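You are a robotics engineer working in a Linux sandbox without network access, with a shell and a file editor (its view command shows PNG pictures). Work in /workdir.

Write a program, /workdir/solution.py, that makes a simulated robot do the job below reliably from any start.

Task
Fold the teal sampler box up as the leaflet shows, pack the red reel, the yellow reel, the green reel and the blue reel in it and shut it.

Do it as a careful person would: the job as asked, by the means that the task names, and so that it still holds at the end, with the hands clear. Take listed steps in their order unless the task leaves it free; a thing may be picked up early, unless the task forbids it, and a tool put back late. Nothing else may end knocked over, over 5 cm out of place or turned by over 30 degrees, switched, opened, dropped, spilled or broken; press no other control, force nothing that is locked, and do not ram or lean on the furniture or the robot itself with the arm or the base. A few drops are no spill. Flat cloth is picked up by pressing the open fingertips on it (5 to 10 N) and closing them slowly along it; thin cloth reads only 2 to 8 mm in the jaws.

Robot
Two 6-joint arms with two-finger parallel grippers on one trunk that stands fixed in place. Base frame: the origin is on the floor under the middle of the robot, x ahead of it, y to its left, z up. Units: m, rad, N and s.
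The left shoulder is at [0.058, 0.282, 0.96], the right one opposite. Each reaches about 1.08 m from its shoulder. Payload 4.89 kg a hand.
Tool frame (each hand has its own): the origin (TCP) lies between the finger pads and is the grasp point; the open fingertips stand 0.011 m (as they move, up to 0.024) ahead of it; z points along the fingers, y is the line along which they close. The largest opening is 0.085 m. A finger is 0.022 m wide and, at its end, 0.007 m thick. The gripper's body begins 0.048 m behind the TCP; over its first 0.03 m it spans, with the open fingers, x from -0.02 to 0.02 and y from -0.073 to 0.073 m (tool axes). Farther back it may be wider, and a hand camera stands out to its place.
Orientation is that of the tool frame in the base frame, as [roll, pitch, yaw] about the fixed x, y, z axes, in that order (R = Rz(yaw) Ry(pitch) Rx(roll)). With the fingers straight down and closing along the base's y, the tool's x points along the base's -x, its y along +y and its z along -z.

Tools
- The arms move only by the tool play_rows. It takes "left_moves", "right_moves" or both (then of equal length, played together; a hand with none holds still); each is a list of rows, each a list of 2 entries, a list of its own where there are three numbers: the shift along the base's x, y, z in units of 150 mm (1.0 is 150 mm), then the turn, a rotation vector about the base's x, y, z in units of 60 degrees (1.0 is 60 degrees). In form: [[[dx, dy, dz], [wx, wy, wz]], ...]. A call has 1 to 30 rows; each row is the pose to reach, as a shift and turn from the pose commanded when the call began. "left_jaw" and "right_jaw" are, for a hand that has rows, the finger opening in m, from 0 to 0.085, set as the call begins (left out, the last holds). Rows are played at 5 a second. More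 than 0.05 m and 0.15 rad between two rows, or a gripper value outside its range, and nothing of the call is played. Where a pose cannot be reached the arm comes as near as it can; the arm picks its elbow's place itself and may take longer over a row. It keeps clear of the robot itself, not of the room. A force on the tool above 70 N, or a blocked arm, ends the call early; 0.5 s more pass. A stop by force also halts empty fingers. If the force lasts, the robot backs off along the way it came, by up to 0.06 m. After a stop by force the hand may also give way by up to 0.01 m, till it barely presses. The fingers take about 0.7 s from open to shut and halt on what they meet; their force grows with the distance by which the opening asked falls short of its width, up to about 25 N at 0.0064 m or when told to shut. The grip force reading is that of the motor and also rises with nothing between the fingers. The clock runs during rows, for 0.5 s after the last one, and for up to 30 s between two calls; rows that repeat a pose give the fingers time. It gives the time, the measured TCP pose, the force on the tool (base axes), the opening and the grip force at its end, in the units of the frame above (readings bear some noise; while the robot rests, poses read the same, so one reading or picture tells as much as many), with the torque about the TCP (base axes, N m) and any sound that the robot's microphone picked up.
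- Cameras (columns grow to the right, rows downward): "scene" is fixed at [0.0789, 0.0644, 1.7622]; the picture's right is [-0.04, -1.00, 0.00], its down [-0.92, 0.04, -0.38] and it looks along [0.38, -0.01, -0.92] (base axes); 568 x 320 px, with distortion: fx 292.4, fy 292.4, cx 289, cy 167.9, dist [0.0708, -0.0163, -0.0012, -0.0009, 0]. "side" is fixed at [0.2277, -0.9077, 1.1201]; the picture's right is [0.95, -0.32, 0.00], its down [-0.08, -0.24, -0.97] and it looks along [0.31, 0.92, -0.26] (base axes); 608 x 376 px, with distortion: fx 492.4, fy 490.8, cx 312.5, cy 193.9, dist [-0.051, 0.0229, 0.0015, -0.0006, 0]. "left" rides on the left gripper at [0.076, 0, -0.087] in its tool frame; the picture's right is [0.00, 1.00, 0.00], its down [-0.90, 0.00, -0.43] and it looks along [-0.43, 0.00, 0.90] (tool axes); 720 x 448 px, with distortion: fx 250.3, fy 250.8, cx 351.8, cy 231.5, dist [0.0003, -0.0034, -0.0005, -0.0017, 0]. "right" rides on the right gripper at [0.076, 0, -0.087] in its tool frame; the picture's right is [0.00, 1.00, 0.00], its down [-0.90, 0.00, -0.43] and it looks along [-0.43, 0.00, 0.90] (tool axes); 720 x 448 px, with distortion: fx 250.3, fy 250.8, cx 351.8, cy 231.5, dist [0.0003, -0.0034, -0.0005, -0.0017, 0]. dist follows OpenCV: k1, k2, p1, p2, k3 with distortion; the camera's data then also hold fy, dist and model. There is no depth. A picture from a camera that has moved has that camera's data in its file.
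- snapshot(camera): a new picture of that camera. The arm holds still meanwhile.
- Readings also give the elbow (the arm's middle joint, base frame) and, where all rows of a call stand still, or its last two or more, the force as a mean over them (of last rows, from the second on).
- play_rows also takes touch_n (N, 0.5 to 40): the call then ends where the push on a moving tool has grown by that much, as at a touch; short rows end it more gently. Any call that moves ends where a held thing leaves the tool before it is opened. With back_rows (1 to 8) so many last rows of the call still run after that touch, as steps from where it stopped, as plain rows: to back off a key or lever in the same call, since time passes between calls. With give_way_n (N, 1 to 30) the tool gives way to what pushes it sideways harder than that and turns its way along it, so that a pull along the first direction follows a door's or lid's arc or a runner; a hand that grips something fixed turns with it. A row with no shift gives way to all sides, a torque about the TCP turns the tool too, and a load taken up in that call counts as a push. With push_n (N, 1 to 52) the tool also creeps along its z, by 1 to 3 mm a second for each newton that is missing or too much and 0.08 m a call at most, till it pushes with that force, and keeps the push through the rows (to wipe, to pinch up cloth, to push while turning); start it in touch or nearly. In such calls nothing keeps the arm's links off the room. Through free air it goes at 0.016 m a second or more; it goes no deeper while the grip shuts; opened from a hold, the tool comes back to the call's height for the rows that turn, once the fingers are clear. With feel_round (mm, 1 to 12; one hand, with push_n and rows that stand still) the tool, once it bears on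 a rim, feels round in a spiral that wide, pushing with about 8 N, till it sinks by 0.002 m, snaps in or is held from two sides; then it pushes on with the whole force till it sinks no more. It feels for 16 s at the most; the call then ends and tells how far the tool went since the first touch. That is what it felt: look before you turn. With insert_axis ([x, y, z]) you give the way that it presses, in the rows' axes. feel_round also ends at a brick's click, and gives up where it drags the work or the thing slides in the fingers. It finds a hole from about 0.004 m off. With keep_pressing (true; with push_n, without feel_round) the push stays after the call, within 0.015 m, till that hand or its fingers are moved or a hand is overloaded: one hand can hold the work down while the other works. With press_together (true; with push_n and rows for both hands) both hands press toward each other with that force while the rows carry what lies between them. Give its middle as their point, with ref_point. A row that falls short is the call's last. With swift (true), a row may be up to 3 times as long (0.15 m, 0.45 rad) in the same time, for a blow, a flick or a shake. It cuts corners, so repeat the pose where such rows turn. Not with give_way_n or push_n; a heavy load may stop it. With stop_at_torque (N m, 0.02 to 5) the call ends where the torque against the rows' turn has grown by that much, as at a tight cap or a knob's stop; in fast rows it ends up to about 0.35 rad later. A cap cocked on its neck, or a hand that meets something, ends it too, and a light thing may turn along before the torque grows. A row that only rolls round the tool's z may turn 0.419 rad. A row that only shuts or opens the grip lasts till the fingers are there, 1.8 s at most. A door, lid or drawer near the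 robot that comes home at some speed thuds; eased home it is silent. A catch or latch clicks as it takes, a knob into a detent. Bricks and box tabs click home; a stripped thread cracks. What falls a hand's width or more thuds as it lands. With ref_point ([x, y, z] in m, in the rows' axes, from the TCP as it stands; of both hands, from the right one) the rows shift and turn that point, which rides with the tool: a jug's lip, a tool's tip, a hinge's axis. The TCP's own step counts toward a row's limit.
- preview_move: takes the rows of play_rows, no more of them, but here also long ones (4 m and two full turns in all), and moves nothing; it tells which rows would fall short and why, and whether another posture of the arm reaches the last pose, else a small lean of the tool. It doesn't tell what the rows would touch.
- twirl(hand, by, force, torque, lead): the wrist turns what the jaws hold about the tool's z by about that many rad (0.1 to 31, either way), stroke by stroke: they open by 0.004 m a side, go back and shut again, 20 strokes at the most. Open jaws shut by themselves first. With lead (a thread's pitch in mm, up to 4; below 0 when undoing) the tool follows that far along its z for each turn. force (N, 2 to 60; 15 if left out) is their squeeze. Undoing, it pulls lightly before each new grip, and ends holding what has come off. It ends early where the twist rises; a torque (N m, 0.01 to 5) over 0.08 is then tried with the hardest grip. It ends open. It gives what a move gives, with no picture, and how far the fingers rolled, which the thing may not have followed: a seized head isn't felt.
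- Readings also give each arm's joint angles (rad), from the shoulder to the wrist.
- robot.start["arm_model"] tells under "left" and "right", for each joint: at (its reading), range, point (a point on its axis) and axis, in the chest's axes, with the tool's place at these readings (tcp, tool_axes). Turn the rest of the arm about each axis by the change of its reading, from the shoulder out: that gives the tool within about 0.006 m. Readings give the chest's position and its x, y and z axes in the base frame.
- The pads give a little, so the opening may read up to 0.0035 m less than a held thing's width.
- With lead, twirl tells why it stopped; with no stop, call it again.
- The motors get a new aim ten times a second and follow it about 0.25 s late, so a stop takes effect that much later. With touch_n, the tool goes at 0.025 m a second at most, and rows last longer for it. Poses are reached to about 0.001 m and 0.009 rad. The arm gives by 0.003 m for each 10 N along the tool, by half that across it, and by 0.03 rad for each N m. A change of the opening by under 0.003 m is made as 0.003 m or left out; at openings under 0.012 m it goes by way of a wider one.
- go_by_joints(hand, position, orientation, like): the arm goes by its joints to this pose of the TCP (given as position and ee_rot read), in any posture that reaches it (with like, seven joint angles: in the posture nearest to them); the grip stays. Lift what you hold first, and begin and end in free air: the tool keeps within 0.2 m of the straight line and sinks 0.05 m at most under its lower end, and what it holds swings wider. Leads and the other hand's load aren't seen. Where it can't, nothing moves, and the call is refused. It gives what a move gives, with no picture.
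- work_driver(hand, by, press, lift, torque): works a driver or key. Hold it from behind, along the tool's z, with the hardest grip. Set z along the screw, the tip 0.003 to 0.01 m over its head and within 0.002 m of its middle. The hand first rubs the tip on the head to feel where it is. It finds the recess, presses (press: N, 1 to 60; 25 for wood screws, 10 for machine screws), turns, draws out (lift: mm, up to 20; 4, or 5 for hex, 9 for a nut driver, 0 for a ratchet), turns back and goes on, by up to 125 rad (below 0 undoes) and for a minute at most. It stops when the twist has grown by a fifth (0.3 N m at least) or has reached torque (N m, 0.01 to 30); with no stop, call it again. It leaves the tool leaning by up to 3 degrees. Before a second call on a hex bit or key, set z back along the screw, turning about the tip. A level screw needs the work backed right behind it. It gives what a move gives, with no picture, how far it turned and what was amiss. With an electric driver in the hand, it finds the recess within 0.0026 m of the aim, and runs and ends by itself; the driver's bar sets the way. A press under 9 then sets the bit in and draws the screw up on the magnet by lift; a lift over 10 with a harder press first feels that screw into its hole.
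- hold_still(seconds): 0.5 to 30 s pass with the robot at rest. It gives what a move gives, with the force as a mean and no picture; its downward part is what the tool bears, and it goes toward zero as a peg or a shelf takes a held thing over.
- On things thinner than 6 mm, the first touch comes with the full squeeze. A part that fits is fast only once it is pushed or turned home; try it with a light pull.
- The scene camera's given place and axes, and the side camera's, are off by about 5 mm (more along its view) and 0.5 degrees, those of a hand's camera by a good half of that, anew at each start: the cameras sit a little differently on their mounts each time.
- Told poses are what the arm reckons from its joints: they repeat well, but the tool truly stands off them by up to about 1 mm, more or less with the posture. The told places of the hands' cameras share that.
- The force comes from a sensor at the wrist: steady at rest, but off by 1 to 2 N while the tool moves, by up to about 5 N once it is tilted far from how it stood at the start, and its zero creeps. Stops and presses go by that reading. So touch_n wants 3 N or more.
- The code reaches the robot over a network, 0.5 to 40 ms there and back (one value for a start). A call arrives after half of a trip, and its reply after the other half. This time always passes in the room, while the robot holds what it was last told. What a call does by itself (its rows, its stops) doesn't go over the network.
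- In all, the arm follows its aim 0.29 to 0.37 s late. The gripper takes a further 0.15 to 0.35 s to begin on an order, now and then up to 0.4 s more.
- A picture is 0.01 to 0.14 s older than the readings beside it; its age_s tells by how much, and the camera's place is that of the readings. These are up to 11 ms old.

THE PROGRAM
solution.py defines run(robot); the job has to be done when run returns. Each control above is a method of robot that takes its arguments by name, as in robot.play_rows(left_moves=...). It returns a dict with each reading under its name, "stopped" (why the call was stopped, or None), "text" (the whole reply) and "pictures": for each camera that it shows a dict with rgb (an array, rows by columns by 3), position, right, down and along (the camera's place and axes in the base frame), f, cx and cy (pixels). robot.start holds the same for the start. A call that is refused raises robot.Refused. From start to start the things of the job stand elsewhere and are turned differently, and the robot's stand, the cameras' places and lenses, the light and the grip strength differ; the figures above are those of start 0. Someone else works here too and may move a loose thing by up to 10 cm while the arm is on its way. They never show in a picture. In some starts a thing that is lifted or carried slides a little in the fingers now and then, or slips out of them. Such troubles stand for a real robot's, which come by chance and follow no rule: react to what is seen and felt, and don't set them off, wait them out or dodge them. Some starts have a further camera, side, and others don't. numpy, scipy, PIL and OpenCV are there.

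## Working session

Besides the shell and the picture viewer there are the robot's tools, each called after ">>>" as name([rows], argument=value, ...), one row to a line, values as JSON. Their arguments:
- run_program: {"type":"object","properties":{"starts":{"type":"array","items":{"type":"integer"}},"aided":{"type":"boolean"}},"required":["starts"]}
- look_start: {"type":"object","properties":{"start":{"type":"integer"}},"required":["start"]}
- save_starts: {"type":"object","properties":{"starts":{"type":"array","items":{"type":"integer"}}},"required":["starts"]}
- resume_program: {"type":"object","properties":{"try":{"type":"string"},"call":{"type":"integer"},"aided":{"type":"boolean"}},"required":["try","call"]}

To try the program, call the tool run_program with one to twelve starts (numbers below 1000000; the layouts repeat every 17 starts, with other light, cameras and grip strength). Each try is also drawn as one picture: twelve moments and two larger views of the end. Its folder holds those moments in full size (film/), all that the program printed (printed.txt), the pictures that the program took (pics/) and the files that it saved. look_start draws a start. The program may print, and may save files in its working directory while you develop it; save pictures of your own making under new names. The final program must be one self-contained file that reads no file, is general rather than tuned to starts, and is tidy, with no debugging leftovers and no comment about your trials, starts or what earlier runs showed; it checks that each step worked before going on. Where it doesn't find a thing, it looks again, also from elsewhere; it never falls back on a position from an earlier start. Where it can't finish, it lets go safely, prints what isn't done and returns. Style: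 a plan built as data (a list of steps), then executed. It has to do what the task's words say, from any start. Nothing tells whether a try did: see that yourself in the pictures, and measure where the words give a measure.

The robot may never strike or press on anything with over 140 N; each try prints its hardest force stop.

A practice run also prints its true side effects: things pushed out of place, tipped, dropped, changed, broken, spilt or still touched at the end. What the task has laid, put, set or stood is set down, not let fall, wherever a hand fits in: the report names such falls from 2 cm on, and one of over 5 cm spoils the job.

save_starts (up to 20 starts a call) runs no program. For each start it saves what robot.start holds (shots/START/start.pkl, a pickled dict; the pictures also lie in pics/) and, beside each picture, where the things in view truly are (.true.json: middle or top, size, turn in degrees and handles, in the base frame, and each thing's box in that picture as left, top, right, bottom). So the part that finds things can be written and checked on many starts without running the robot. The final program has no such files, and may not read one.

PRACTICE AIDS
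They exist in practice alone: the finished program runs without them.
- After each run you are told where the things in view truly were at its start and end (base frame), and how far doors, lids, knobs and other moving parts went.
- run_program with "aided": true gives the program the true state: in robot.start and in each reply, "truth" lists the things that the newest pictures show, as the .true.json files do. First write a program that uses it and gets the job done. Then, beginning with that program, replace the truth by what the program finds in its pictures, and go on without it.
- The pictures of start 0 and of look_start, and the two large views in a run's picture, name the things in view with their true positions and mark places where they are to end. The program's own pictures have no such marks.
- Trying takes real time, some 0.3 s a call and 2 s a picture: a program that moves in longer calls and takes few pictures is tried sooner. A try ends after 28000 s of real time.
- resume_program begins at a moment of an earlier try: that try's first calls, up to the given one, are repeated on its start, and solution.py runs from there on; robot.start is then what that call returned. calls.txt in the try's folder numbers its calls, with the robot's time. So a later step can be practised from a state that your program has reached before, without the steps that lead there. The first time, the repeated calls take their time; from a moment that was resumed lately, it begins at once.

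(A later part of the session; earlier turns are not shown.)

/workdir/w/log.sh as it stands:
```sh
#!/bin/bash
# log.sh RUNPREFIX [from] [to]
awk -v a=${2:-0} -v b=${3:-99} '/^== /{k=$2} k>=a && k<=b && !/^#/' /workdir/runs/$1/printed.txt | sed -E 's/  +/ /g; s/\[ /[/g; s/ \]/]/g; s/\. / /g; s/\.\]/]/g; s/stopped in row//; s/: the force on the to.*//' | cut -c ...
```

```bash
cd /workdir; W=150 bash w/log.sh 037_start0 13 17 | grep -E '^pack|^check|^shut|seek|==|[RYGB]=|top|lid' | cut -c1-150
```

```text
== 13 pack the yellow reel call 196 t 362.7
 top [315 55.5 760.8] [315.4 55.5 760.8]
 201 grip:597 l[-197.1 -69.5 8.3] F[-0.1 0.6 -0.4] o43.3 Y=(314,57,763,0) 
 202 take_reel:1081 l[-197 -69.5 80.1] F[-0.3 0.7 -0.5] o43.3 Y=(313,57,834,0) 
 203 take_reel:1320 l[-74.5 9.6 79.4] F[-0.4 0.2 -0.3] o43.3 Y=(398,-62,833,0) 
 204 grip:597 l[-74.6 9.8 79.4] F[-0.2 -0 0.6] o60.1 Y=(398,-79,770,90) 
pack the yellow reel: dropped on purpose
 seek yellow 0.50 [399.7 -79.3 768.2] [-0.08, 0.99, 0.12] (398, -79, 770, 90)
 218 take_reel:1081 l[-60.1 10.5 79.5] F[0.2 -0.7 -0.9] o41.6 Y=(399,-75,838,89) 
 219 pack_reel:1100 l[33.4 32 79.3] F[-0.4 0.2 0.5] o41.6 Y=(435,-171,834,146) 
 220 touch:593 l[33.2 32 23.5] F[-0.9 0.6 2.1] o41.6 Y=(435,-171,779,146)  14 (left hand)
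 221 grip:597 l[33.2 32 24.4] F[-1.2 0.7 5] o54.4 R=(370,-177,764,0) Y=(432,-175,773,145) box=(392,-145,746,-88,0) rbe=90.4 
 222 rise:604 l[33 31.7 79.7] F[-0.2 0.7 0.6] o54.4 Y=(442,-175,764,180) rbe=83.0 
 top [425.1 -171.7 763.8] None
pack the yellow reel: the reel doesn't stand in its place
 seek yellow 0.15 [439.3 -171.8 761.1] [0.01, -0.21, 0.98] (442, -175, 764, 180)
 top [442.7 -176.4 762.3] [442.6 -176.7 762.3]
 238 take_reel:1081 l[32.5 47.7 80.4] F[-0.4 -0 -1.3] o43.3 Y=(442,-175,833,180) 
 239 pack_reel:1100 l[33.5 31.8 80.6] F[-0.6 1 -0.8] o43.3 Y=(426,-177,834,180) 
 240 touch:593 l[33.2 31.7 10.7] F[-0.6 0.5 0.7] o43.3 Y=(425,-177,764,180)  21 (left hand)
 top [426.5 -177.6 763.8] [425.6 -178.3 763.8]
== 14 pack the green reel call 243 t 436.7
 top [460.1 54.7 760.8] [460.4 54.7 760.8]
 249 take_reel:1081 l[-197.7 19.9 80.2] F[-0.6 1 -0.2] o43.7 G=(405,53,833,0) 
 250 take_reel:1320 l[7.8 -23.5 80] F[-0.7 0.5 -0.6] o43.7 G=(370,-154,832,0) 
 251 grip:597 l[7.8 -23.5 80.2] F[-0.2 0.6 -0.2] o60.1 G=(367,-134,770,90) 
pack the green reel: dropped on purpose
 seek green 0.41 [368 -128 774.3] [-0.09, 0.94, 0.34] (367, -134, 770, 90)
 263 touch:593 l[-15.3 -24.2 17.9] F[-0.5 0 0.1] o57.5 R=(368,-177,764,0) Y=(423,-176,764,180) box=(389,-145,746,-87,0) 
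 265 take_reel:1081 l[-18.3 -24.2 80.2] F[-0 -0.2 -1.2] o44.1 G=(368,-132,833,90) 
 266 pack_reel:1100 l[-33.5 -23 80.3] F[0.2 0.3 0.2] o44.1 G=(378,-108,825,33) 
 267 touch:593 l[-33.5 -22.5 28.4] F[-0.4 0 1.6] o44.1 G=(378,-108,773,33)  13 (left hand)
 268 grip:597 l[-33.8 -22.3 28.2] F[-0.1 -0.1 1.1] o54.4 G=(391,-103,764,0) 
 top [369 -113.3 763.8] None
pack the green reel: the reel doesn't stand in its place
 seek green 0.14 [391 -105.1 763.6] [-0.14, 0.13, 0.98] (391, -103, 764, 0)
 top [392.6 -103.6 762.3] [392.3 -105 762.3]
 285 take_reel:1081 l[-40.3 2.6 79.6] F[0 0.3 -0.7] o43.7 G=(391,-102,834,0) 
 286 pack_reel:1100 l[-32.6 -22.7 79.2] F[-0.7 0.5 -0.4] o43.7 G=(365,-113,833,0) 
 287 touch:593 l[-32.8 -23.4 10] F[-0.3 0.5 1] o43.7 G=(365,-113,764,0)  21 (left hand)
 top [367.1 -112.8 763.8] [365.1 -113.6 763.8]
== 15 pack the blue reel call 290 t 514.3
 top [563.1 32.3 760.8] [563.2 33.3 760.8]
 296 take_reel:1081 l[-169.4 20.3 79.9] F[-0.2 1.1 -0.1] o43.7 B=(404,27,832,0) 
 297 take_reel:1320 l[-30.1 -64.2 79.4] F[-0.2 0.9 -0.5] o43.3 B=(326,-116,831,0) 
 298 grip:597 l[-29.9 -64.3 79.7] F[-0.3 0.3 0.2] o60.1 B=(345,-114,802,76) 
pack the blue reel: dropped on purpose
 299 hover:612 l[-85.3 -30 124.8] F[-0.2 0.1 -0.4] r[85.1 -30 125] F[0.4 0.5 -0] B=(349,-113,801,87) 
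 seek blue 0.48 [347.9 -115.2 799] [0.99, 0.12, 0.08] (349, -113, 801, 87)
 312 take_reel:1081 l[-31.5 -42.2 88.8] F[0.4 -0.2 -0.9] o43.3 B=(347,-114,848,87) 
 313 pack_reel:1100 l[-32.6 32.2 89] F[0.1 -0.4 -0] o43.3 B=(433,-105,843,145) 
 314 touch:593 l[-32.8 32.3 20.2] F[0.8 0 2.7] o43.3 B=(433,-105,774,144) bw=18.9 l=5.6 lbe=83.5 llw=92.2  17 (left hand)
 315 grip:597 l[-32.7 32.9 21.7] F[0.5 1.7 5] o54.0 B=(432,-102,764,180) G=(364,-109,764,0) R=(369,-173,764,0) Y=(424,-171,764,180) box=(389,-140,746,
 top [422.1 -110 763.8] None
pack the blue reel: the reel doesn't stand in its place
 seek blue 0.06 [424.1 -111.1 760.8] [0.27, 0.31, 0.91] (432, -102, 764, 180)
 top [433.5 -102.7 762.3] [433.3 -103.4 762.3]
 332 take_reel:1081 l[-36 44.6 79.7] F[-0.2 -0.5 -1] o43.7 B=(432,-102,833,180) 
 333 pack_reel:1100 l[-33.5 31.8 79.8] F[-0.4 0.2 -0.3] o43.7 B=(419,-105,833,180) 
 334 touch:593 l[-32.8 32.1 10.6] F[-0.2 0.1 0.5] o43.7 B=(420,-106,764,180)  21 (left hand)
 top [420.4 -106.8 763.8] [420.1 -106.6 763.8]
== 16 check the reels call 337 t 590.2
 top [369 -174.7 763.8] [369.5 -173.9 763.8]
 top [424.2 -171.9 763.8] [423.9 -171.6 763.8]
 top [363.5 -110.2 763.8] [364.6 -110.1 763.8]
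 top [420 -105.1 763.8] [420.1 -106.7 763.8]
== 17 shut the lid call 343 t 597.4
 347 gently:1150 r[15 20.2 158.4] F[0.2 1.5 0.1] B=(419,-106,767,178) G=(363,-110,765,2) R=(368,-174,765,2) Y=(423,-171,767,178) box=(389,-140,749,-86
 348 gently:1150 r[14.7 -23.5 141.7] F[-0.6 1.4 2.7] B=(420,-106,764,180) G=(364,-110,764,0) R=(369,-174,764,0) Y=(424,-171,764,180) box=(389,-140,746
 352 gently:1150 r[15.3 -68.2 64.4] F[1.2 -2.6 2.4] G=(362,-110,764,0) l=74.4 lf=113.2 
 355 shut_lid:1178 l[-45.9 -10.4 84.8] F[0.8 -0.4 -0.3] lf=96.4 
 356 shut_lid:1179 l[-45.6 -10.8 63.8] F[-0.7 -2.3 4.9] l=86.0 
 357 shut_lid:1181 r[40.5 -100.7 89.6] F[-0.1 1.4 0.1] l=87.1 lf=90.4 
 358 shut_lid:1182 l[-45.8 -10.8 53.6] F[0.3 -1.3 2.9] box=(391,-140,746,-85,0) l=92.7 lf=86.8 
 359 shut_lid:1183 l[-45.1 -10.2 75.3] F[-0 -0.6 -0.3] 
 lid 91.0 0.99 
```

```bash
cd /workdir; wc -l src/*
```

```text
d_job.py written. python3 w/mk.py [final] [stop=N] [from=RUNPREFIX:STEPINDEX] [hook=file] builds solution.py (dev hooks w/dev.py log to printed.txt; '#S' state lines, '#A' angle data)
Table: right edge y=-.30+D, front x=.21+D (layout 14 D=(0,-5)).
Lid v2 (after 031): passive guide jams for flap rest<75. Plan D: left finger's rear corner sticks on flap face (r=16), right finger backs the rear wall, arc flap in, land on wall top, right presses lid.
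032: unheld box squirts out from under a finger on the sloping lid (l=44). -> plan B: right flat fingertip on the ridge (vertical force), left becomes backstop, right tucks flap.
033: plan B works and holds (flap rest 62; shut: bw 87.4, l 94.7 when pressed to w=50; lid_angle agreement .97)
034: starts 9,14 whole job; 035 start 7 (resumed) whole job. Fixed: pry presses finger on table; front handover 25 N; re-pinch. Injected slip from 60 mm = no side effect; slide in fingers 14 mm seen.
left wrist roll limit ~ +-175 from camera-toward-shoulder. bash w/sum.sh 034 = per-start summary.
  207 src/a_model.py
  238 src/b_see.py
  103 src/c_arms.py
  698 src/d_job.py
 1246 total
```

```bash
cd /workdir; cat src/a_model.py src/b_see.py
```

```text
"""Fold the teal sampler box, pack the four reels in it and shut it.

Lengths are in mm and angles in degrees, except where they go to the robot.
The box has its own axes: u across it toward the robot's right, v toward the
lid and w up from the table, with the origin under the middle of its floor.
"""
from collections import namedtuple

import cv2
import numpy as np
from scipy import ndimage
from scipy.optimize import least_squares
from scipy.spatial.transform import Rotation

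HANDS = ("left", "right")
SIGN = {"left": -1, "right": 1}
OTHER = {"left": "right", "right": "left"}
COLOURS = ("red", "yellow", "green", "blue")
UP = np.array([0.0, 0.0, 1.0])


class Failed(Exception):
    """A step could not be done."""


def unit(vector):
    return np.asarray(vector, float) / np.linalg.norm(vector, axis=-1, keepdims=True)


def cos_sin(degrees):
    return np.cos(np.radians(degrees)), np.sin(np.radians(degrees))


def at_height(points, height):
    points = np.asarray(points, float)
    return np.concatenate([points, np.full(points.shape[:-1] + (1,), height)], -1)


# ---------------------------------------------------------------- the things

CARD = 3.0
WALL = 45.3
REEL_RADIUS, REEL_HEIGHT = 22.0, 32.0


class Panel:
    """A panel of the flat blank: its crease, the way out from it, and the edges that can show."""

    def __init__(self, parent, crease, out, length, *cuts):
        self.parent, self.length = parent, length
        self.crease, self.out = np.array(crease, float), np.array(out, float)
        self.cuts = [np.array(cut, float) for cut in cuts]
        self.outline = np.concatenate(self.cuts)


def make_panels():
    def both_ends(*cut):
        return cut, [(-u, v) for u, v in cut[::-1]]

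    def all_round(*cut):
        return list(cut) + both_ends(*cut)[1]

    panels = {
        "floor": Panel(None, (0, 0), (0, 1), 0, all_round((83.2, 71.5), (83.2, -73.2))),
        "front wall": Panel("floor", (0, -71.5), (0, -1), WALL, *both_ends((82, -71.5), (82, -116.8))),
        "wall top": Panel("front wall", (0, -116.8), (0, -1), 6.2, all_round((79, -123), (79, -115.8))),
        "inner wall": Panel("wall top", (0, -123), (0, -1), 42.8, all_round(
            (78.5, -123), (75.5, -165.8), (60, -165.8), (60, -168.8), (29, -168.8), (29, -165.8))),
        "back wall": Panel("floor", (0, 71.5), (0, 1), WALL, *both_ends((81, 71.5), (81, 116.8))),
        "lid": Panel("back wall", (0, 116.8), (0, 1), 133.2, [(77, 116.8)], [(77, 250)], [(-77, 250)], [(-77, 116.8)]),
        "flap": Panel("lid", (0, 250), (0, 1), 36, all_round((71.6, 250), (60, 285.7))),
    }
    for hand, s in SIGN.items():
        def mirrored(*cut):
            return [(s * u, v) for u, v in cut]

        side = hand + " side"
        panels[side] = Panel("floor", (s * 81.5, 0), (s, 0), 45, mirrored((81.5, -68.5)),
                             mirrored((126.3, -68.5), (126.3, 68.5)), mirrored((81.5, 68.5)))
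        panels[hand + " front ear"] = Panel(side, (s * 104, -68.5), (0, -1), 57, mirrored(
            (124.5, -68.5), (124.5, -107), (114, -126.6), (84, -126.6)), mirrored((84, -68.5)))
        panels[hand + " back ear"] = Panel(side, (s * 104, 68.5), (0, 1), 51, mirrored(
            (124.5, 68.5), (124.5, 101), (114, 120), (84, 120)), mirrored((84, 68.5)))
        panels[hand + " wing"] = Panel("lid", (s * 77, 196), (s, 0), 36.5, mirrored(
            (77, 122.5), (90, 127.7), (102, 140), (113.6, 162.5), (113.6, 228.5), (77, 242)))
    return panels


PANELS = make_panels()


class Box:
    """Where the box lies and how far each of its creases is folded."""

    def __init__(self, x, y, heading, table):
        self.pose = np.array([x, y, heading], float)
        self.table = table
        self.facing = 1 if cos_sin(heading)[0] > 0 else -1
        self.angles = dict.fromkeys(PANELS, 0.0)

    def axes(self, pose=None):
        c, s = cos_sin((self.pose if pose is None else pose)[2])
        return np.array([[self.facing * s, -self.facing * c, 0], [c, s, 0], [0, 0, 1]])

    def to_base(self, points, pose=None):
        x, y, _ = self.pose if pose is None else pose
        return np.asarray(points, float) @ self.axes(pose) + (x, y, self.table)

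    def from_base(self, points):
        return (np.asarray(points, float) - (*self.pose[:2], self.table)) @ self.axes().T

    def folded(self, name, points, angles=None):
        """Where points of a panel, given as on the flat blank, are once it is folded."""
        angles = {**self.angles, **(angles or {})}
        while PANELS[name].parent:
            panel = PANELS[name]
            if angles[name]:
                pivot = at_height(panel.crease, CARD / 2)
                axis = np.cross(at_height(panel.out, 0), UP)
                turn = Rotation.from_rotvec(axis * np.radians(angles[name])).as_matrix()
                points = (points - pivot) @ turn.T + pivot
            name = panel.parent
        return points


# -------------------------------------------------------------------- seeing

class View:
    """A picture with its camera, a hand's own fingers blacked out.

    A mount is the shift and turn of a camera from its told place, in its own axes.
    """

    def __init__(self, camera, picture, mounts, opening=0):
        self.camera, self.mounts = camera, mounts
        self.place = 1000 * np.array(picture["position"], float)
        self.axes = np.array([picture[k] for k in ("right", "down", "along")], float)
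        self.focal = np.array([picture["f"], picture.get("fy", picture["f"])])
        self.centre = np.array([picture["cx"], picture["cy"]])
        self.dist = (list(picture.get("dist", ())) + [0] * 5)[:5]
        self.rgb = cv2.GaussianBlur(np.asarray(picture["rgb"], np.float32), (0, 0), 0.6)
        if camera in HANDS:
            rows, columns = np.indices(self.rgb.shape[:2])
            aside = np.abs(columns - self.centre[0]) / self.focal[0] - opening / 240
            below = (rows - self.centre[1]) / self.focal[1]
            hidden = (below > 0.06) & (aside < 0.12) | (below > 0.13 + 0.62 * np.maximum(aside, 0))
            self.rgb[hidden & ((aside > -0.04) | (below > 0.45))] = 0

    def project(self, points, mount=None):
        mount = self.mounts.get(self.camera, np.zeros(6)) if mount is None else mount
        turn = Rotation.from_rotvec(np.radians(mount[3:])).as_matrix()
        local = ((np.asarray(points) - self.place) @ self.axes.T - mount[:3]) @ turn
        depth = np.maximum(local[..., 2], 1.0)
        x, y = np.clip(local[..., 0] / depth, -2, 2), np.clip(local[..., 1] / depth, -2, 2)
        k1, k2, p1, p2, k3 = self.dist
        r2 = np.minimum(x * x + y * y, 3.5)
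        scale = 1 + r2 * (k1 + r2 * (k2 + r2 * k3))
        bent = np.stack([x * scale + 2 * p1 * x * y + p2 * (r2 + 2 * x * x),
                         y * scale + 2 * p2 * x * y + p1 * (r2 + 2 * y * y)], -1)
        return bent * self.focal + self.centre

    def at_pixels(self, pixels):
        """The colours at a two-dimensional array of pixels; black outside the picture."""
        return cv2.remap(self.rgb, pixels.astype(np.float32), None, cv2.INTER_LINEAR)

    def at_points(self, points):
        return self.at_pixels(self.project(points))


def tealness(rgb):
    """From 0 to 1: how much a colour is that of the card's face."""
    r, g, b = np.moveaxis(rgb, -1, 0)
    lead = (np.minimum(g, 1.25 * b) - r) / (np.maximum(g, b) + 8)
    return np.clip((lead - 0.1) / 0.25, 0, 1) * (b < 1.45 * g)


def grid(low, high, step):
    """Points that cover a rectangle, indexed by x and then y."""
    xs, ys = (np.arange(a, b, step) for a, b in zip(low, high))
    return np.stack(np.meshgrid(xs, ys, indexing="ij"), -1).astype(float)


def search_box(views, heights, headings=range(0, 360, 4), angles=None):
    """The best match of the box's shape, folded by these angles, with the teal in the views: (score, box)."""
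    step, reach = 6, 44
    cells = grid((0, -800), (1200, 800), step)
    middle = np.array([0, 59, 0])
    outlines = [Box(0, 0, 0, 0).folded(name, at_height(panel.outline, CARD), angles) for name, panel in PANELS.items()]
    rise = np.median(np.concatenate(outlines)[:, 2])
    shapes = []
    for heading in headings:
        axes = Box(0, 0, heading, 0).axes()
        shape = np.zeros((2 * reach + 1,) * 2, np.uint8)
        for outline in outlines:
            corners = ((outline - middle) @ axes)[:, 1::-1] / step + reach
            cv2.fillPoly(shape, [np.round(corners * 16).astype(np.int32)], 1, shift=4)
        rim = cv2.dilate(shape, np.ones((9, 9), np.uint8)) - shape
        shapes.append((heading, axes, (shape.astype(np.float32) - rim) / np.float32(shape.sum())))
    best = (-1, None)
    for height in heights:
        seen = [tealness(view.at_points(at_height(cells, height + rise))) for view in views]
        teal = ((np.max(seen, 0) + np.mean(seen, 0)) / 2).astype(np.float32)
        for heading, axes, shape in shapes:
            _, score, _, (j, i) = cv2.minMaxLoc(cv2.matchTemplate(teal, shape, cv2.TM_CCORR))
            if score > best[0]:
                best = (score, Box(*(cells[i + reach, j + reach] - (middle @ axes)[:2]), heading, height))
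    return best


def cut_points(name, spacing=4):
    """Points along a panel's cut edges on the flat blank, and the way out of the panel at each."""
    panel, points, outward = PANELS[name], [], []
    for cut in panel.cuts:
        for a, b in zip(cut, cut[1:]):
            length = np.linalg.norm(b - a)
            way = (b - a) / length
            normal = np.array([way[1], -way[0]])
            normal *= np.sign(normal @ (a - panel.outline.mean(0)))
            for distance in np.arange(3, length - 2.9, spacing):
                points.append(a + way * distance)
                outward.append(normal)
    return np.reshape(points, (-1, 2)), np.reshape(outward, (-1, 2))


CUTS = {name: cut_points(name) for name in PANELS}


def face_edges(box, view, names, angles=None):
    """The edges of those faces of the panels which the view sees.

    Gives points in the box's axes, their pixels, the way out across the edge in the
    picture, and how many pixels a millimetre of the face spans that way.
    """
    parts = []
    for name in names:
        middle, out = at_height(CUTS[name][0], CARD / 2), at_height(CUTS[name][1], 0)
        parts.append(box.folded(name, np.stack([middle, middle + UP, middle + out, middle + np.cross(out, UP)]), angles))
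    middle, *neighbours = np.concatenate(parts, 1)
    upward, outward, lengthwise = neighbours - middle
    points = middle + upward * CARD / 2 * np.sign(np.sum((box.from_base(view.place) - middle) * upward, 1))[:, None]
    pixels, beyond, along = view.project(box.to_base([points, points + outward, points + lengthwise]))
    normal = (along - pixels)[:, ::-1] * (1, -1) / (np.linalg.norm(along - pixels, axis=1)[:, None] + 1e-9)
    spread = np.sum(normal * (beyond - pixels), 1)
    return points, pixels, normal * np.sign(spread)[:, None], np.abs(spread)


def match_edges(box, view, names, reach):
    """Pair points on the panels' edges with the pixels, within reach mm, where the teal ends."""
    points, pixels, normal, spread = face_edges(box, view, names)
    span = np.maximum(2.5, reach * spread)
    offsets = np.arange(-np.ceil(span.max()) - 3, np.ceil(span.max()) + 3.1, 0.5)
    colours = view.at_pixels(pixels[:, None] + offsets[:, None] * normal[:, None])
    teal, lead = tealness(colours), colours @ np.array([-1, 0.5, 0.5])
    drop = lead[:, 2:-6] - lead[:, 6:-2]
    offsets = offsets[4:-4]
    likely = ((teal[:, :-8] > 0.6) & (teal[:, 8:] < 0.4) & (colours[:, 8:].max(-1) > 30)
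              & (np.abs(offsets) <= span[:, None]))
    best = np.clip(np.argmax(drop * likely, 1), 1, len(offsets) - 2)
    each = np.arange(len(points))
    before, peak, after = (drop[each, best + k] for k in (-1, 0, 1))
    found = offsets[best] + 0.25 * np.clip((after - before) / np.maximum(2 * peak - before - after, 1e-3), -2, 2)
    good = likely[each, best] & (peak > 6) & (spread > 0.15)
    return points[good], (pixels + found[:, None] * normal)[good], normal[good]


def fit_box(box, views, names, reaches=(6, 2.5, 1), mounts=False, table=False):
    """Move the box, and if asked the cameras' mounts and the table's height, onto the edges seen.

    Gives how many edge points agree with the result across u and across v.
    """
    known = views[0].mounts
    for reach in reaches:
        matches = [match_edges(box, view, names, reach) for view in views]
        start = np.concatenate([box.pose, [0]] + [known[hand] for hand in HANDS if mounts])

        def misses(x):
            lift = UP * x[3] * table
            trial = dict(zip(HANDS, x[4:].reshape(-1, 6)))
            return np.concatenate([
                np.sum((view.project(box.to_base(points, x[:3]) + lift, trial.get(view.camera)) - pixels) * normal, 1)
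                for view, (points, pixels, normal) in zip(views, matches)])

        def cost(x):
            width = max(0.5, reach / 3)
            miss = misses(x)
            soft = np.sign(miss) * width * np.sqrt(np.log1p((miss / width) ** 2))
            return np.concatenate([soft, 0.05 * (x - start)[:4], (x[4:].reshape(-1, 2, 3) / [[3], [0.3]]).ravel()])

        x = start + least_squares(lambda change: cost(start + change), 0 * start, method="lm", max_nfev=300).x
        agreeing = np.abs(misses(x)) < 1
        box.pose, box.table = x[:3], box.table + x[3] * table
        known.update(zip(HANDS, x[4:].reshape(-1, 6)))
    shifted = [np.abs(misses(np.concatenate([x[:2] + axis[:2], x[2:3], [0], x[4:]]))
                      - misses(np.concatenate([x[:3], [0], x[4:]]))) for axis in box.axes()[:2]]
    return np.sum(agreeing & (shifted[0] > shifted[1])), np.sum(agreeing & (shifted[0] <= shifted[1]))


def best_angles(box, views, names, candidates):
    """Of these sets of angles, the one at which the panels' edges best match those in the views."""
    scores, counts = 0, 15
    for view in views:
        _, pixels, normal, spread = map(np.stack, zip(*(face_edges(box, view, names, angles) for angles in candidates)))
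        inside, outside = view.at_pixels(pixels - 1.6 * normal), view.at_pixels(pixels + 1.6 * normal)
        seen = (inside.max(-1) > 0) & (outside.max(-1) > 0)
        change = np.log((outside + 10) / (inside + 10))
        browner = np.clip((change[..., 0] - change[..., 2]) / 0.6, 0, 1)
        contrast = np.minimum(np.abs(change).max(-1) / 0.4, 1)
        scores += np.sum(seen * tealness(inside) * (3 * browner + contrast) / 4 * np.minimum(0.5 + 2 * spread, 1), 1)
        counts += seen.sum(1)
    global SC; SC = scores / counts
    return candidates[np.argmax(scores / counts)]


def lid_angle(box, views):
    """The lid's angle at which two views agree best about its print, and how well, up to 1."""
    face = at_height(grid((-68, 128), (68, 240), 1.5), 0)
    best = (0, 0)
    for angle in np.arange(60, 100, 0.5):
        points = box.to_base(box.folded("lid", face, {"back wall": 89, "lid": angle}))
        shades = [view.at_points(points).sum(-1) for view in views]
        seen = ndimage.minimum_filter(np.minimum(*shades), 9) > 0
        if seen.mean() > 0.3:
            details = [(shade - ndimage.uniform_filter(shade, 9))[seen] for shade in shades]
            best = max(best, (np.corrcoef(details)[0, 1], angle))
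    return best[::-1]


def find_border(views, box, heading):
    """The line where all views see the table's wood end, that way from the blank: (way out, distance along it)."""
    middle = box.to_base((0, 59, 0))[:2]
    distances = np.arange(40, 400, 2.0)
    best = (0.15, np.array(cos_sin(heading)), distances[-1])
    for turn in np.arange(-4.5, 4.6, 0.75):
        way = np.array(cos_sin(heading + turn))
        cells = middle + distances[:, None, None] * way + np.arange(-220, 221, 5)[:, None] * way[::-1] * (1, -1)
        scores, weights = 0, 0.5
        for view in views:
            colours = view.at_points(at_height(cells, box.table))
            plain = ndimage.minimum_filter1d((colours.max(-1) > 0) & (tealness(colours) < 0.1), 9, axis=0)
            inside, outside = np.roll(colours, 1, 0) + 12, np.roll(colours, -1, 0) + 12
            wood = np.roll((colours[..., 0] > 1.15 * colours[..., 2]) & (colours[..., 0] > 45), 3, 0)
            contrast = np.minimum(np.abs(np.log(outside / inside)).max(-1) / 0.15, 1) ** 2
            share = ndimage.maximum_filter1d(np.sum(plain * wood * contrast, 1) / (plain.sum(1) + 5), 3)
            weight = np.minimum(plain.sum(1) / 30, 1)
            scores, weights = scores + weight * np.sqrt(share), weights + weight
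        scores = ndimage.gaussian_filter1d(scores / weights, 1)[4:-4] ** 2
        if scores.max() > best[0]:
            best = (scores.max(), way, distances[4 + np.argmax(scores)])
    return best[1], best[2] + middle @ best[1]


def thread_colours(rgb):
    """Which pixels have the colour of each reel's thread."""
    r, g, b = np.moveaxis(rgb + 4, -1, 0)
    return {"red": (g < 0.34 * r) & (b < 0.34 * r) & (r > 25),
            "yellow": (b < 0.32 * g) & (g > 0.4 * r) & (g < 0.97 * r) & (r > 40),
            "green": (g > 1.1 * r) & (b < 0.66 * g) & (r > 0.3 * g) & (g > 22),
            "blue": (b > 1.45 * g) & (b > 1.7 * r) & (b > 25)}


def ring(inner, outer, step):
    count = int(outer / step) + 1
    radius = np.hypot(*np.mgrid[-count:count + 1, -count:count + 1]) * step
    inside = ((radius >= inner) & (radius <= outer)).astype(np.float32)
    return inside / inside.sum()


def find_reel_tops(views, height, low, high):
    """Places between low and high where a plain wooden disc with a dark hole lies at this height."""
    step = 1.0
    cells = grid(low, high, step)
    total, weights = 0, 1e-9
    for view in views:
        colours = view.at_points(at_height(cells, height))
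        shade = colours.min(-1)
        face = cv2.filter2D(shade, -1, ring(8, 18, step)) + 5
        rough = np.sqrt(np.maximum(cv2.filter2D((shade + 5) ** 2, -1, ring(8, 18, step)) - face ** 2, 0))
        score = np.clip((face - cv2.filter2D(shade + 5, -1, ring(0, 3.2, step)) - 1.5 * rough) / face, 0, 1)
        seen = cv2.filter2D(np.float32(colours.max(-1) > 40), -1, ring(8, 18, step)) > 0.97
        drop = view.place[2] - height
        weight = seen * (drop / (np.sum((cells - view.place[:2]) ** 2, -1) + drop ** 2)) ** 2
        total, weights = total + weight * score, weights + weight
    score = total / weights
    tops = []
    for i, j in np.argwhere((score == ndimage.maximum_filter(score, 31)) & (score > 0.2)):
        near = np.s_[max(i - 3, 0):i + 4, max(j - 3, 0):j + 4]
        weight = np.maximum(score[near] - 0.6 * score[i, j], 0)
        tops.append(np.sum(cells[near] * weight[..., None], (0, 1)) / weight.sum())
    return tops


def thread_shares(views, place, height):
    """For a reel whose top is at this height, the share of its visible side that has each colour."""
    shares, weights = dict.fromkeys(COLOURS, 0.0), 0.5
    for view in views:
        toward = view.place - (*place, height)
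        slant = np.hypot(*toward[:2]) / np.linalg.norm(toward)
        around = np.arctan2(toward[1], toward[0]) + np.linspace(-0.7, 0.7, 9)
        rim = place + (REEL_RADIUS - 2) * np.stack([np.cos(around), np.sin(around)], -1)
        colours = view.at_points(np.stack([at_height(rim, height - depth) for depth in range(12, 27, 2)]))
        if slant > 0.22 and colours.max(-1).min() > 0:
            weight = slant * REEL_HEIGHT * view.focal[0] / np.linalg.norm(toward)
            weights += weight
            for colour, match in thread_colours(colours).items():
                shares[colour] += weight * match.mean()
    return {colour: share / weights for colour, share in shares.items()}


def thread_cover(views, colour, middles, axes):
    """For each pose of a reel: how well, up to 1, its thread matches a patch of this colour in the views."""
    def circles(normals):
        level = unit(np.cross(normals, (0.6, 0.8, 0.1)))[:, None]
        c, s = cos_sin(np.arange(0, 360, 24)[:, None])
        return c * level + s * np.cross(normals[:, None], level)

    outward = np.tile(circles(axes), (1, 5, 1))
    points = middles[:, None] + (REEL_RADIUS - 1.5) * outward + np.repeat(np.arange(-12, 13, 6), 15)[:, None] * axes[:, None]
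    cover = 0
    for view in views:
        toward = unit(view.place - middles)
        area = np.maximum(np.sum(outward * toward[:, None], -1), 0) * np.pi
        colours = view.at_points(points)
        unhidden = (colours.max(-1) > 0) & (tealness(colours) < 0.5)
        around = thread_colours(view.at_points(middles[:, None] + 34 * circles(toward)))[colour]
        cover += np.mean(area * np.where(thread_colours(colours)[colour], 1, -0.4 * unhidden), 1) - 2 * around.mean(1)
    return cover / len(views)


def fit_reel(views, colour, table, low, high):
    """The best pose between low and high for a reel that may lie in any way: (cover, middle, axis)."""
    cells = np.concatenate([at_height(grid(low, high, 8), table + w) for w in (14, 28, 50)])
    seeds = cells[np.any([thread_colours(view.at_points(cells))[colour] for view in views], 0)]
    if not len(seeds):
        return 0, None, None
    chance = np.random.default_rng(0)
    middles, axes = seeds, 0 * seeds
    for spread, count in ((10, 12000), (7, 3000), (5, 1500), (3, 1000), (2, 600), (1, 600)):
        picks = chance.integers(len(middles), size=count)
        middles = middles[picks] + chance.normal(0, spread, (count, 3))
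        middles[:, 2] = np.maximum(middles[:, 2], table + REEL_HEIGHT / 2)
        axes = unit(axes[picks] + chance.normal(0, spread / 20, (count, 3)))
        cover = thread_cover(views, colour, middles, axes)
        best = np.argsort(-cover)[:count // 50]
        middles, axes = middles[best], axes[best]
    return cover.max(), middles[0], axes[0] * np.copysign(1, axes[0, 2])
```

```bash
cd /workdir; cat src/c_arms.py; cat w/dev.py; cat w/mk.py; cat w/sum.sh w/log.sh
```

```text
# -------------------------------------------------------------------- moving

def tip_ahead(opening):
    """How far the fingertips stand ahead of the TCP; they swing on links."""
    link = 57.15
    return 24 - link + np.sqrt(link ** 2 - (opening / 2 - 5.3) ** 2)


def tool_turn(camera_way, lean):
    """Fingers down, the camera toward camera_way, the wrist leaning toward lean by its length."""
    x = unit(camera_way)
    upright = Rotation.from_matrix(np.stack([x, np.cross(-UP, x), -UP], 1))
    return Rotation.from_rotvec(np.cross(UP, np.radians(lean))) * upright


def hand_gap(points, tip, camera_way, opening):
    """How far the nearest of these points stays from an upright hand."""
    x, y, up = np.array([camera_way, np.cross(UP, camera_way), UP]) @ (points - tip).T
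    span = np.interp(up, (0, 35, 70), (opening / 2 + 7, opening / 2 + 17, 72))
    back = np.interp(up, (35, 45, 95, 105), (11, 20, 20, 45))
    front = np.interp(up, (35, 45, 80, 90), (11, 20, 20, 100))
    return np.max([np.abs(y) - span, x - front, -x - back, -up], 0).min()


class Arms:
    """Plays paths of the fingertips. A pose is (tip in the base frame, rotation)."""

    def __init__(self, robot):
        self.robot, self.reading = robot, robot.start
        self.jaw = {hand: min(self.opening(hand), 85) for hand in HANDS}
        self.aim = {hand: self.tcp(hand) for hand in HANDS}
        self.zero = dict.fromkeys(HANDS, 0)
        self.clicks = 0

    def tcp(self, hand):
        return (1000 * np.array(self.reading[hand + "_position"]),
                Rotation.from_euler("xyz", self.reading[hand + "_ee_rot"]))

    def pose(self, hand):
        place, turn = self.tcp(hand)
        return place + turn.apply(UP * tip_ahead(self.jaw[hand])), turn

    def opening(self, hand):
        return 1000 * self.reading[hand + "_opening"]

    def force(self, hand):
        reading = self.reading.get(hand + "_mean force", self.reading[hand + "_contact_force"])
        return np.array(reading) - self.zero[hand]

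    def settle(self):
        """With both hands at rest in free air: zero the forces and drop any drift of the aims."""
        for hand in HANDS:
            self.zero[hand] += self.force(hand)
            (place, turn), (aim, facing) = self.tcp(hand), self.aim[hand]
            if np.linalg.norm(place - aim) > 1.2 or (turn * facing.inv()).magnitude() > 0.012:
                self.aim[hand] = place, turn

    def note(self, reply):
        self.reading = reply
        self.clicks += sum(line.count("click") for line in reply["text"].splitlines() if line.startswith("heard"))

    def wait(self, seconds):
        self.note(self.robot.hold_still(seconds=seconds))

    def rows(self, paths, step):
        """TCP poses along the paths, a row apart, the hands passing their waypoints together."""
        ahead = {hand: UP * tip_ahead(self.jaw[hand]) for hand in paths}
        now = {hand: (self.aim[hand][0] + self.aim[hand][1].apply(ahead[hand]), self.aim[hand][1]) for hand in paths}
        rows = {hand: [] for hand in paths}
        for index in range(max(map(len, paths.values()))):
            goal = {hand: path[min(index, len(path) - 1)] for hand, path in paths.items()}
            shift = {hand: goal[hand][0] - now[hand][0] for hand in paths}
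            turn = {hand: (goal[hand][1] * now[hand][1].inv()).as_rotvec() for hand in paths}
            count = 1 + int(max(max(np.linalg.norm(shift[hand]) / step, np.linalg.norm(turn[hand]) / 0.14)
                                for hand in paths))
            for hand in paths:
                for share in np.arange(1, count + 1) / count:
                    rotation = Rotation.from_rotvec(turn[hand] * share) * now[hand][1]
                    rows[hand].append((now[hand][0] + shift[hand] * share - rotation.apply(ahead[hand]), rotation))
            now = goal
        return rows

    def move(self, paths, step=40, rest=0, jaws=None, **options):
        """Follow the paths at step mm a row. Gives the reason if the robot stopped early."""
        for hand, opening in (jaws or {}).items():
            self.jaw[hand] = opening
            options[hand + "_jaw"] = opening / 1000
        rows = {hand: way + way[-1:] * rest for hand, way in self.rows(paths, step).items()}
        while any(rows.values()):
            for hand, way in rows.items():
                origin, facing = self.aim[hand]
                options[hand + "_moves"] = [
                    [((place - origin) / 150).tolist(), ((turn * facing.inv()).as_rotvec() * 3 / np.pi).tolist()]
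                    for place, turn in way[:30]]
            self.note(self.robot.play_rows(**options))
            if self.reading["stopped"]:
                self.aim = {hand: self.tcp(hand) for hand in HANDS}
                return self.reading["stopped"]
            for hand, way in rows.items():
                self.aim[hand], rows[hand] = way[:30][-1], way[30:]
        return None


# ======== dev hooks
import sys, json
np.set_printoptions(precision=1, suppress=True, linewidth=200)
class Spy:
    def __init__(s, robot, n):
        s.r, s.n, s.start, s.Refused, s.T, s.old, s.t = robot, n, robot.start, robot.Refused, {}, {}, 0
        s.take(robot.start)
    def take(s, r):
        t = r.get('truth') or []
        s.t = r.get('time_s', s.t)
        for x in (t['things'] if isinstance(t, dict) else t):
            n = x['name']
            if n == 'teal sampler box' or n.endswith('reel'): s.T['box' if 'box' in n else n[0].upper()] = tuple(round(c*1000) for c in x['centre']) + ((round(x['yaw']),) if 'box' in n else ()) + (x['tilt'],)
            elif n.startswith('teal') and 'now' in x: s.T[''.join(w[0] for w in n.split()[3:])] = x['now']
    def news(s):
        o = {k: v for k, v in sorted(s.T.items()) if np.max(np.abs(np.subtract(v, s.old.get(k, 0)))) > (1.1 if isinstance(v, tuple) else 0.9)}
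        s.old.update(o); return ' '.join('%s=%s' % (k, str(v).replace(' ', '')) for k, v in o.items())
    def __getattr__(s, name):
        def call(**k):
            r = getattr(s.r, name)(**k); s.n += 1; s.take(r); return r
        return call
def wrap(owner, name, say):
    f = owner[name] if isinstance(owner, dict) else getattr(owner, name)
    def g(*a, **k):
        r = f(*a, **k); say(r, *a, **k); return r
    owner.__setitem__(name, g) if isinstance(owner, dict) else setattr(owner, name, g)
def state(b):
    return dict(pose=b.box.pose.tolist(), table=b.box.table, angles=b.box.angles, mounts={h: m.tolist() for h, m in b.mounts.items()},
                borders=[(w.tolist(), d) for w, d in b.borders], reels={c: list(p) for c, p in b.reels.items()},
                packed={c: list(p) for c, p in b.packed.items()}, latched=bool(b.latched), jaw=b.arms.jaw)
def restore(b, S):
    b.box = Box(*S['pose'], S['table']); b.box.angles = dict(S['angles']); b.mounts.update({h: np.array(m) for h, m in S['mounts'].items()})
    b.borders = [(np.array(w), d) for w, d in S['borders']]; b.reels = {c: np.array(p) for c, p in S['reels'].items()}
    b.packed = {c: np.array(p) for c, p in S['packed'].items()}; b.latched = S['latched']; b.arms.jaw = dict(S['jaw'])
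def run(robot):
    robot = Spy(robot, RESUME['call'] if RESUME else 0)
    if RESUME: robot.start = robot.hold_still(seconds=0.5)
    b = Bench(robot); G = globals()
    def moved(r, arms, paths, **k):
        f = sys._getframe(2)
        while f.f_code.co_name in ('go', 'g'): f = f.f_back
        hd = [l for l in arms.reading['text'].splitlines() if l.startswith('heard') or 'short' in l]
        print(' ', robot.n, '%s:%d' % (f.f_code.co_name, f.f_lineno), *['%s%s F%s%s' % (h[0], b.tip(h), b.force(h), ' o%.1f' % arms.opening(h) if arms.opening(h) > 1 else '') for h in paths if b.box], robot.news(), (r or '')[:50], *[x[:150] for x in hd])
    wrap(Arms, 'move', moved)
    def fitted(r, box, views, names, *a, **k):
        T = robot.T.get('box'); e = (box.from_base(T[:3])[:2], '%.1f' % ((box.pose[2] - T[3] - 90 + 180) % 360 - 180)) if T else ()
        print('   fit', robot.n, *r, box.pose, '%.1f' % box.table, 'true at', *e)
    wrap(G, 'fit_box', fitted)
    wrap(G, 'best_angles', lambda r, box, v, name, c: (print('   angle', r, '%.2f' % SC.max()), print('#A', json.dumps([robot.n, name[0], robot.T, state(b)]))))
    wrap(G, 'lid_angle', lambda r, *a: print('   lid %.1f %.2f' % r, robot.news()))
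    wrap(G, 'search_box', lambda r, *a: print('   search %.2f' % r[0], r[1].pose, r[1].table))
    wrap(G, 'find_border', lambda r, *a: print('   border', r[0].round(2).tolist(), '%.0f' % r[1]))
    wrap(Bench, 'spot_reels', lambda r, *a: print('   reels', len(b.tops), ''.join(c[0] for c in b.reels), robot.news()))
    wrap(G, 'fit_reel', lambda r, v, c, *a: print('   seek', c, '%.2f' % r[0], r[1], None if r[2] is None else r[2].round(2).tolist(), robot.T.get(c[0].upper())))
    wrap(G, 'top_near', lambda r, v, m, *a: print('   top', m, r))
    if RESUME: restore(b, RESUME); b.arms.settle()
    for index, step in list(enumerate(PLAN))[RESUME['index'] if RESUME else 0:STOP]:
        print('==', index, step.what, 'call', robot.n, 't', robot.t)
        if b.box: print('#S', json.dumps(dict(state(b), index=index, call=robot.n)))
        if 'HOOK' in G: HOOK(b, index)
        if carry_out(b, step):
            print('.\n' * 1500 + 'FAILED', index, step.what, robot.t); return
    print('.\n' * 1500 + 'DONE', robot.t)
# mk.py [final] [stop=N] [from=RUNDIR:INDEX] [hook=FILE]
import sys,glob,json
A=dict(a.split('=') for a in sys.argv[1:] if '=' in a)
s=''.join(open(f).read() for f in sorted(glob.glob('/workdir/src/*.py')))
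if 'final' not in sys.argv:
    R=None
    if 'from' in A:
        d,i=A['from'].split(':'); d=glob.glob('/workdir/runs/'+d+'*')[0]
        R=[r for r in (json.loads(l[3:]) for l in open(d+'/printed.txt') if l.startswith('#S')) if r['index']==int(i)][0]; print(d.split('/')[-1],'call',R['call'])
    s+=open('/workdir/w/dev.py').read().replace("'.\\n' * 1500","' ' * 4000")+'RESUME=%r\nSTOP=%s\n'%(R,A.get('stop'))
    if 'hook' in A: s+=open(A['hook']).read()
compile(s,'s','exec'); open('/workdir/solution.py','w').write(s); print(len(s.splitlines()),'lines')
#!/bin/bash
for d in /workdir/runs/$1_start*; do echo "--- $(basename $d)"; grep -vE '^(#|==|  [0-9 ]|\.$)' $d/printed.txt | sed -E 's/^ +//' | cut -c1-200; tail -c 80 $d/printed.txt | sed -E 's/^ +//' | tail -1; done
#!/bin/bash
# log.sh RUNPREFIX [from] [to]
awk -v a=${2:-0} -v b=${3:-99} '/^== /{k=$2} k>=a && k<=b && !/^#/' /workdir/runs/$1/printed.txt | sed -E 's/  +/ /g; s/\[ /[/g; s/ \]/]/g; s/\. / /g; s/\.\]/]/g; s/stopped in row//; s/: the force on the to.*//' | cut -c1-${W:-190}
```

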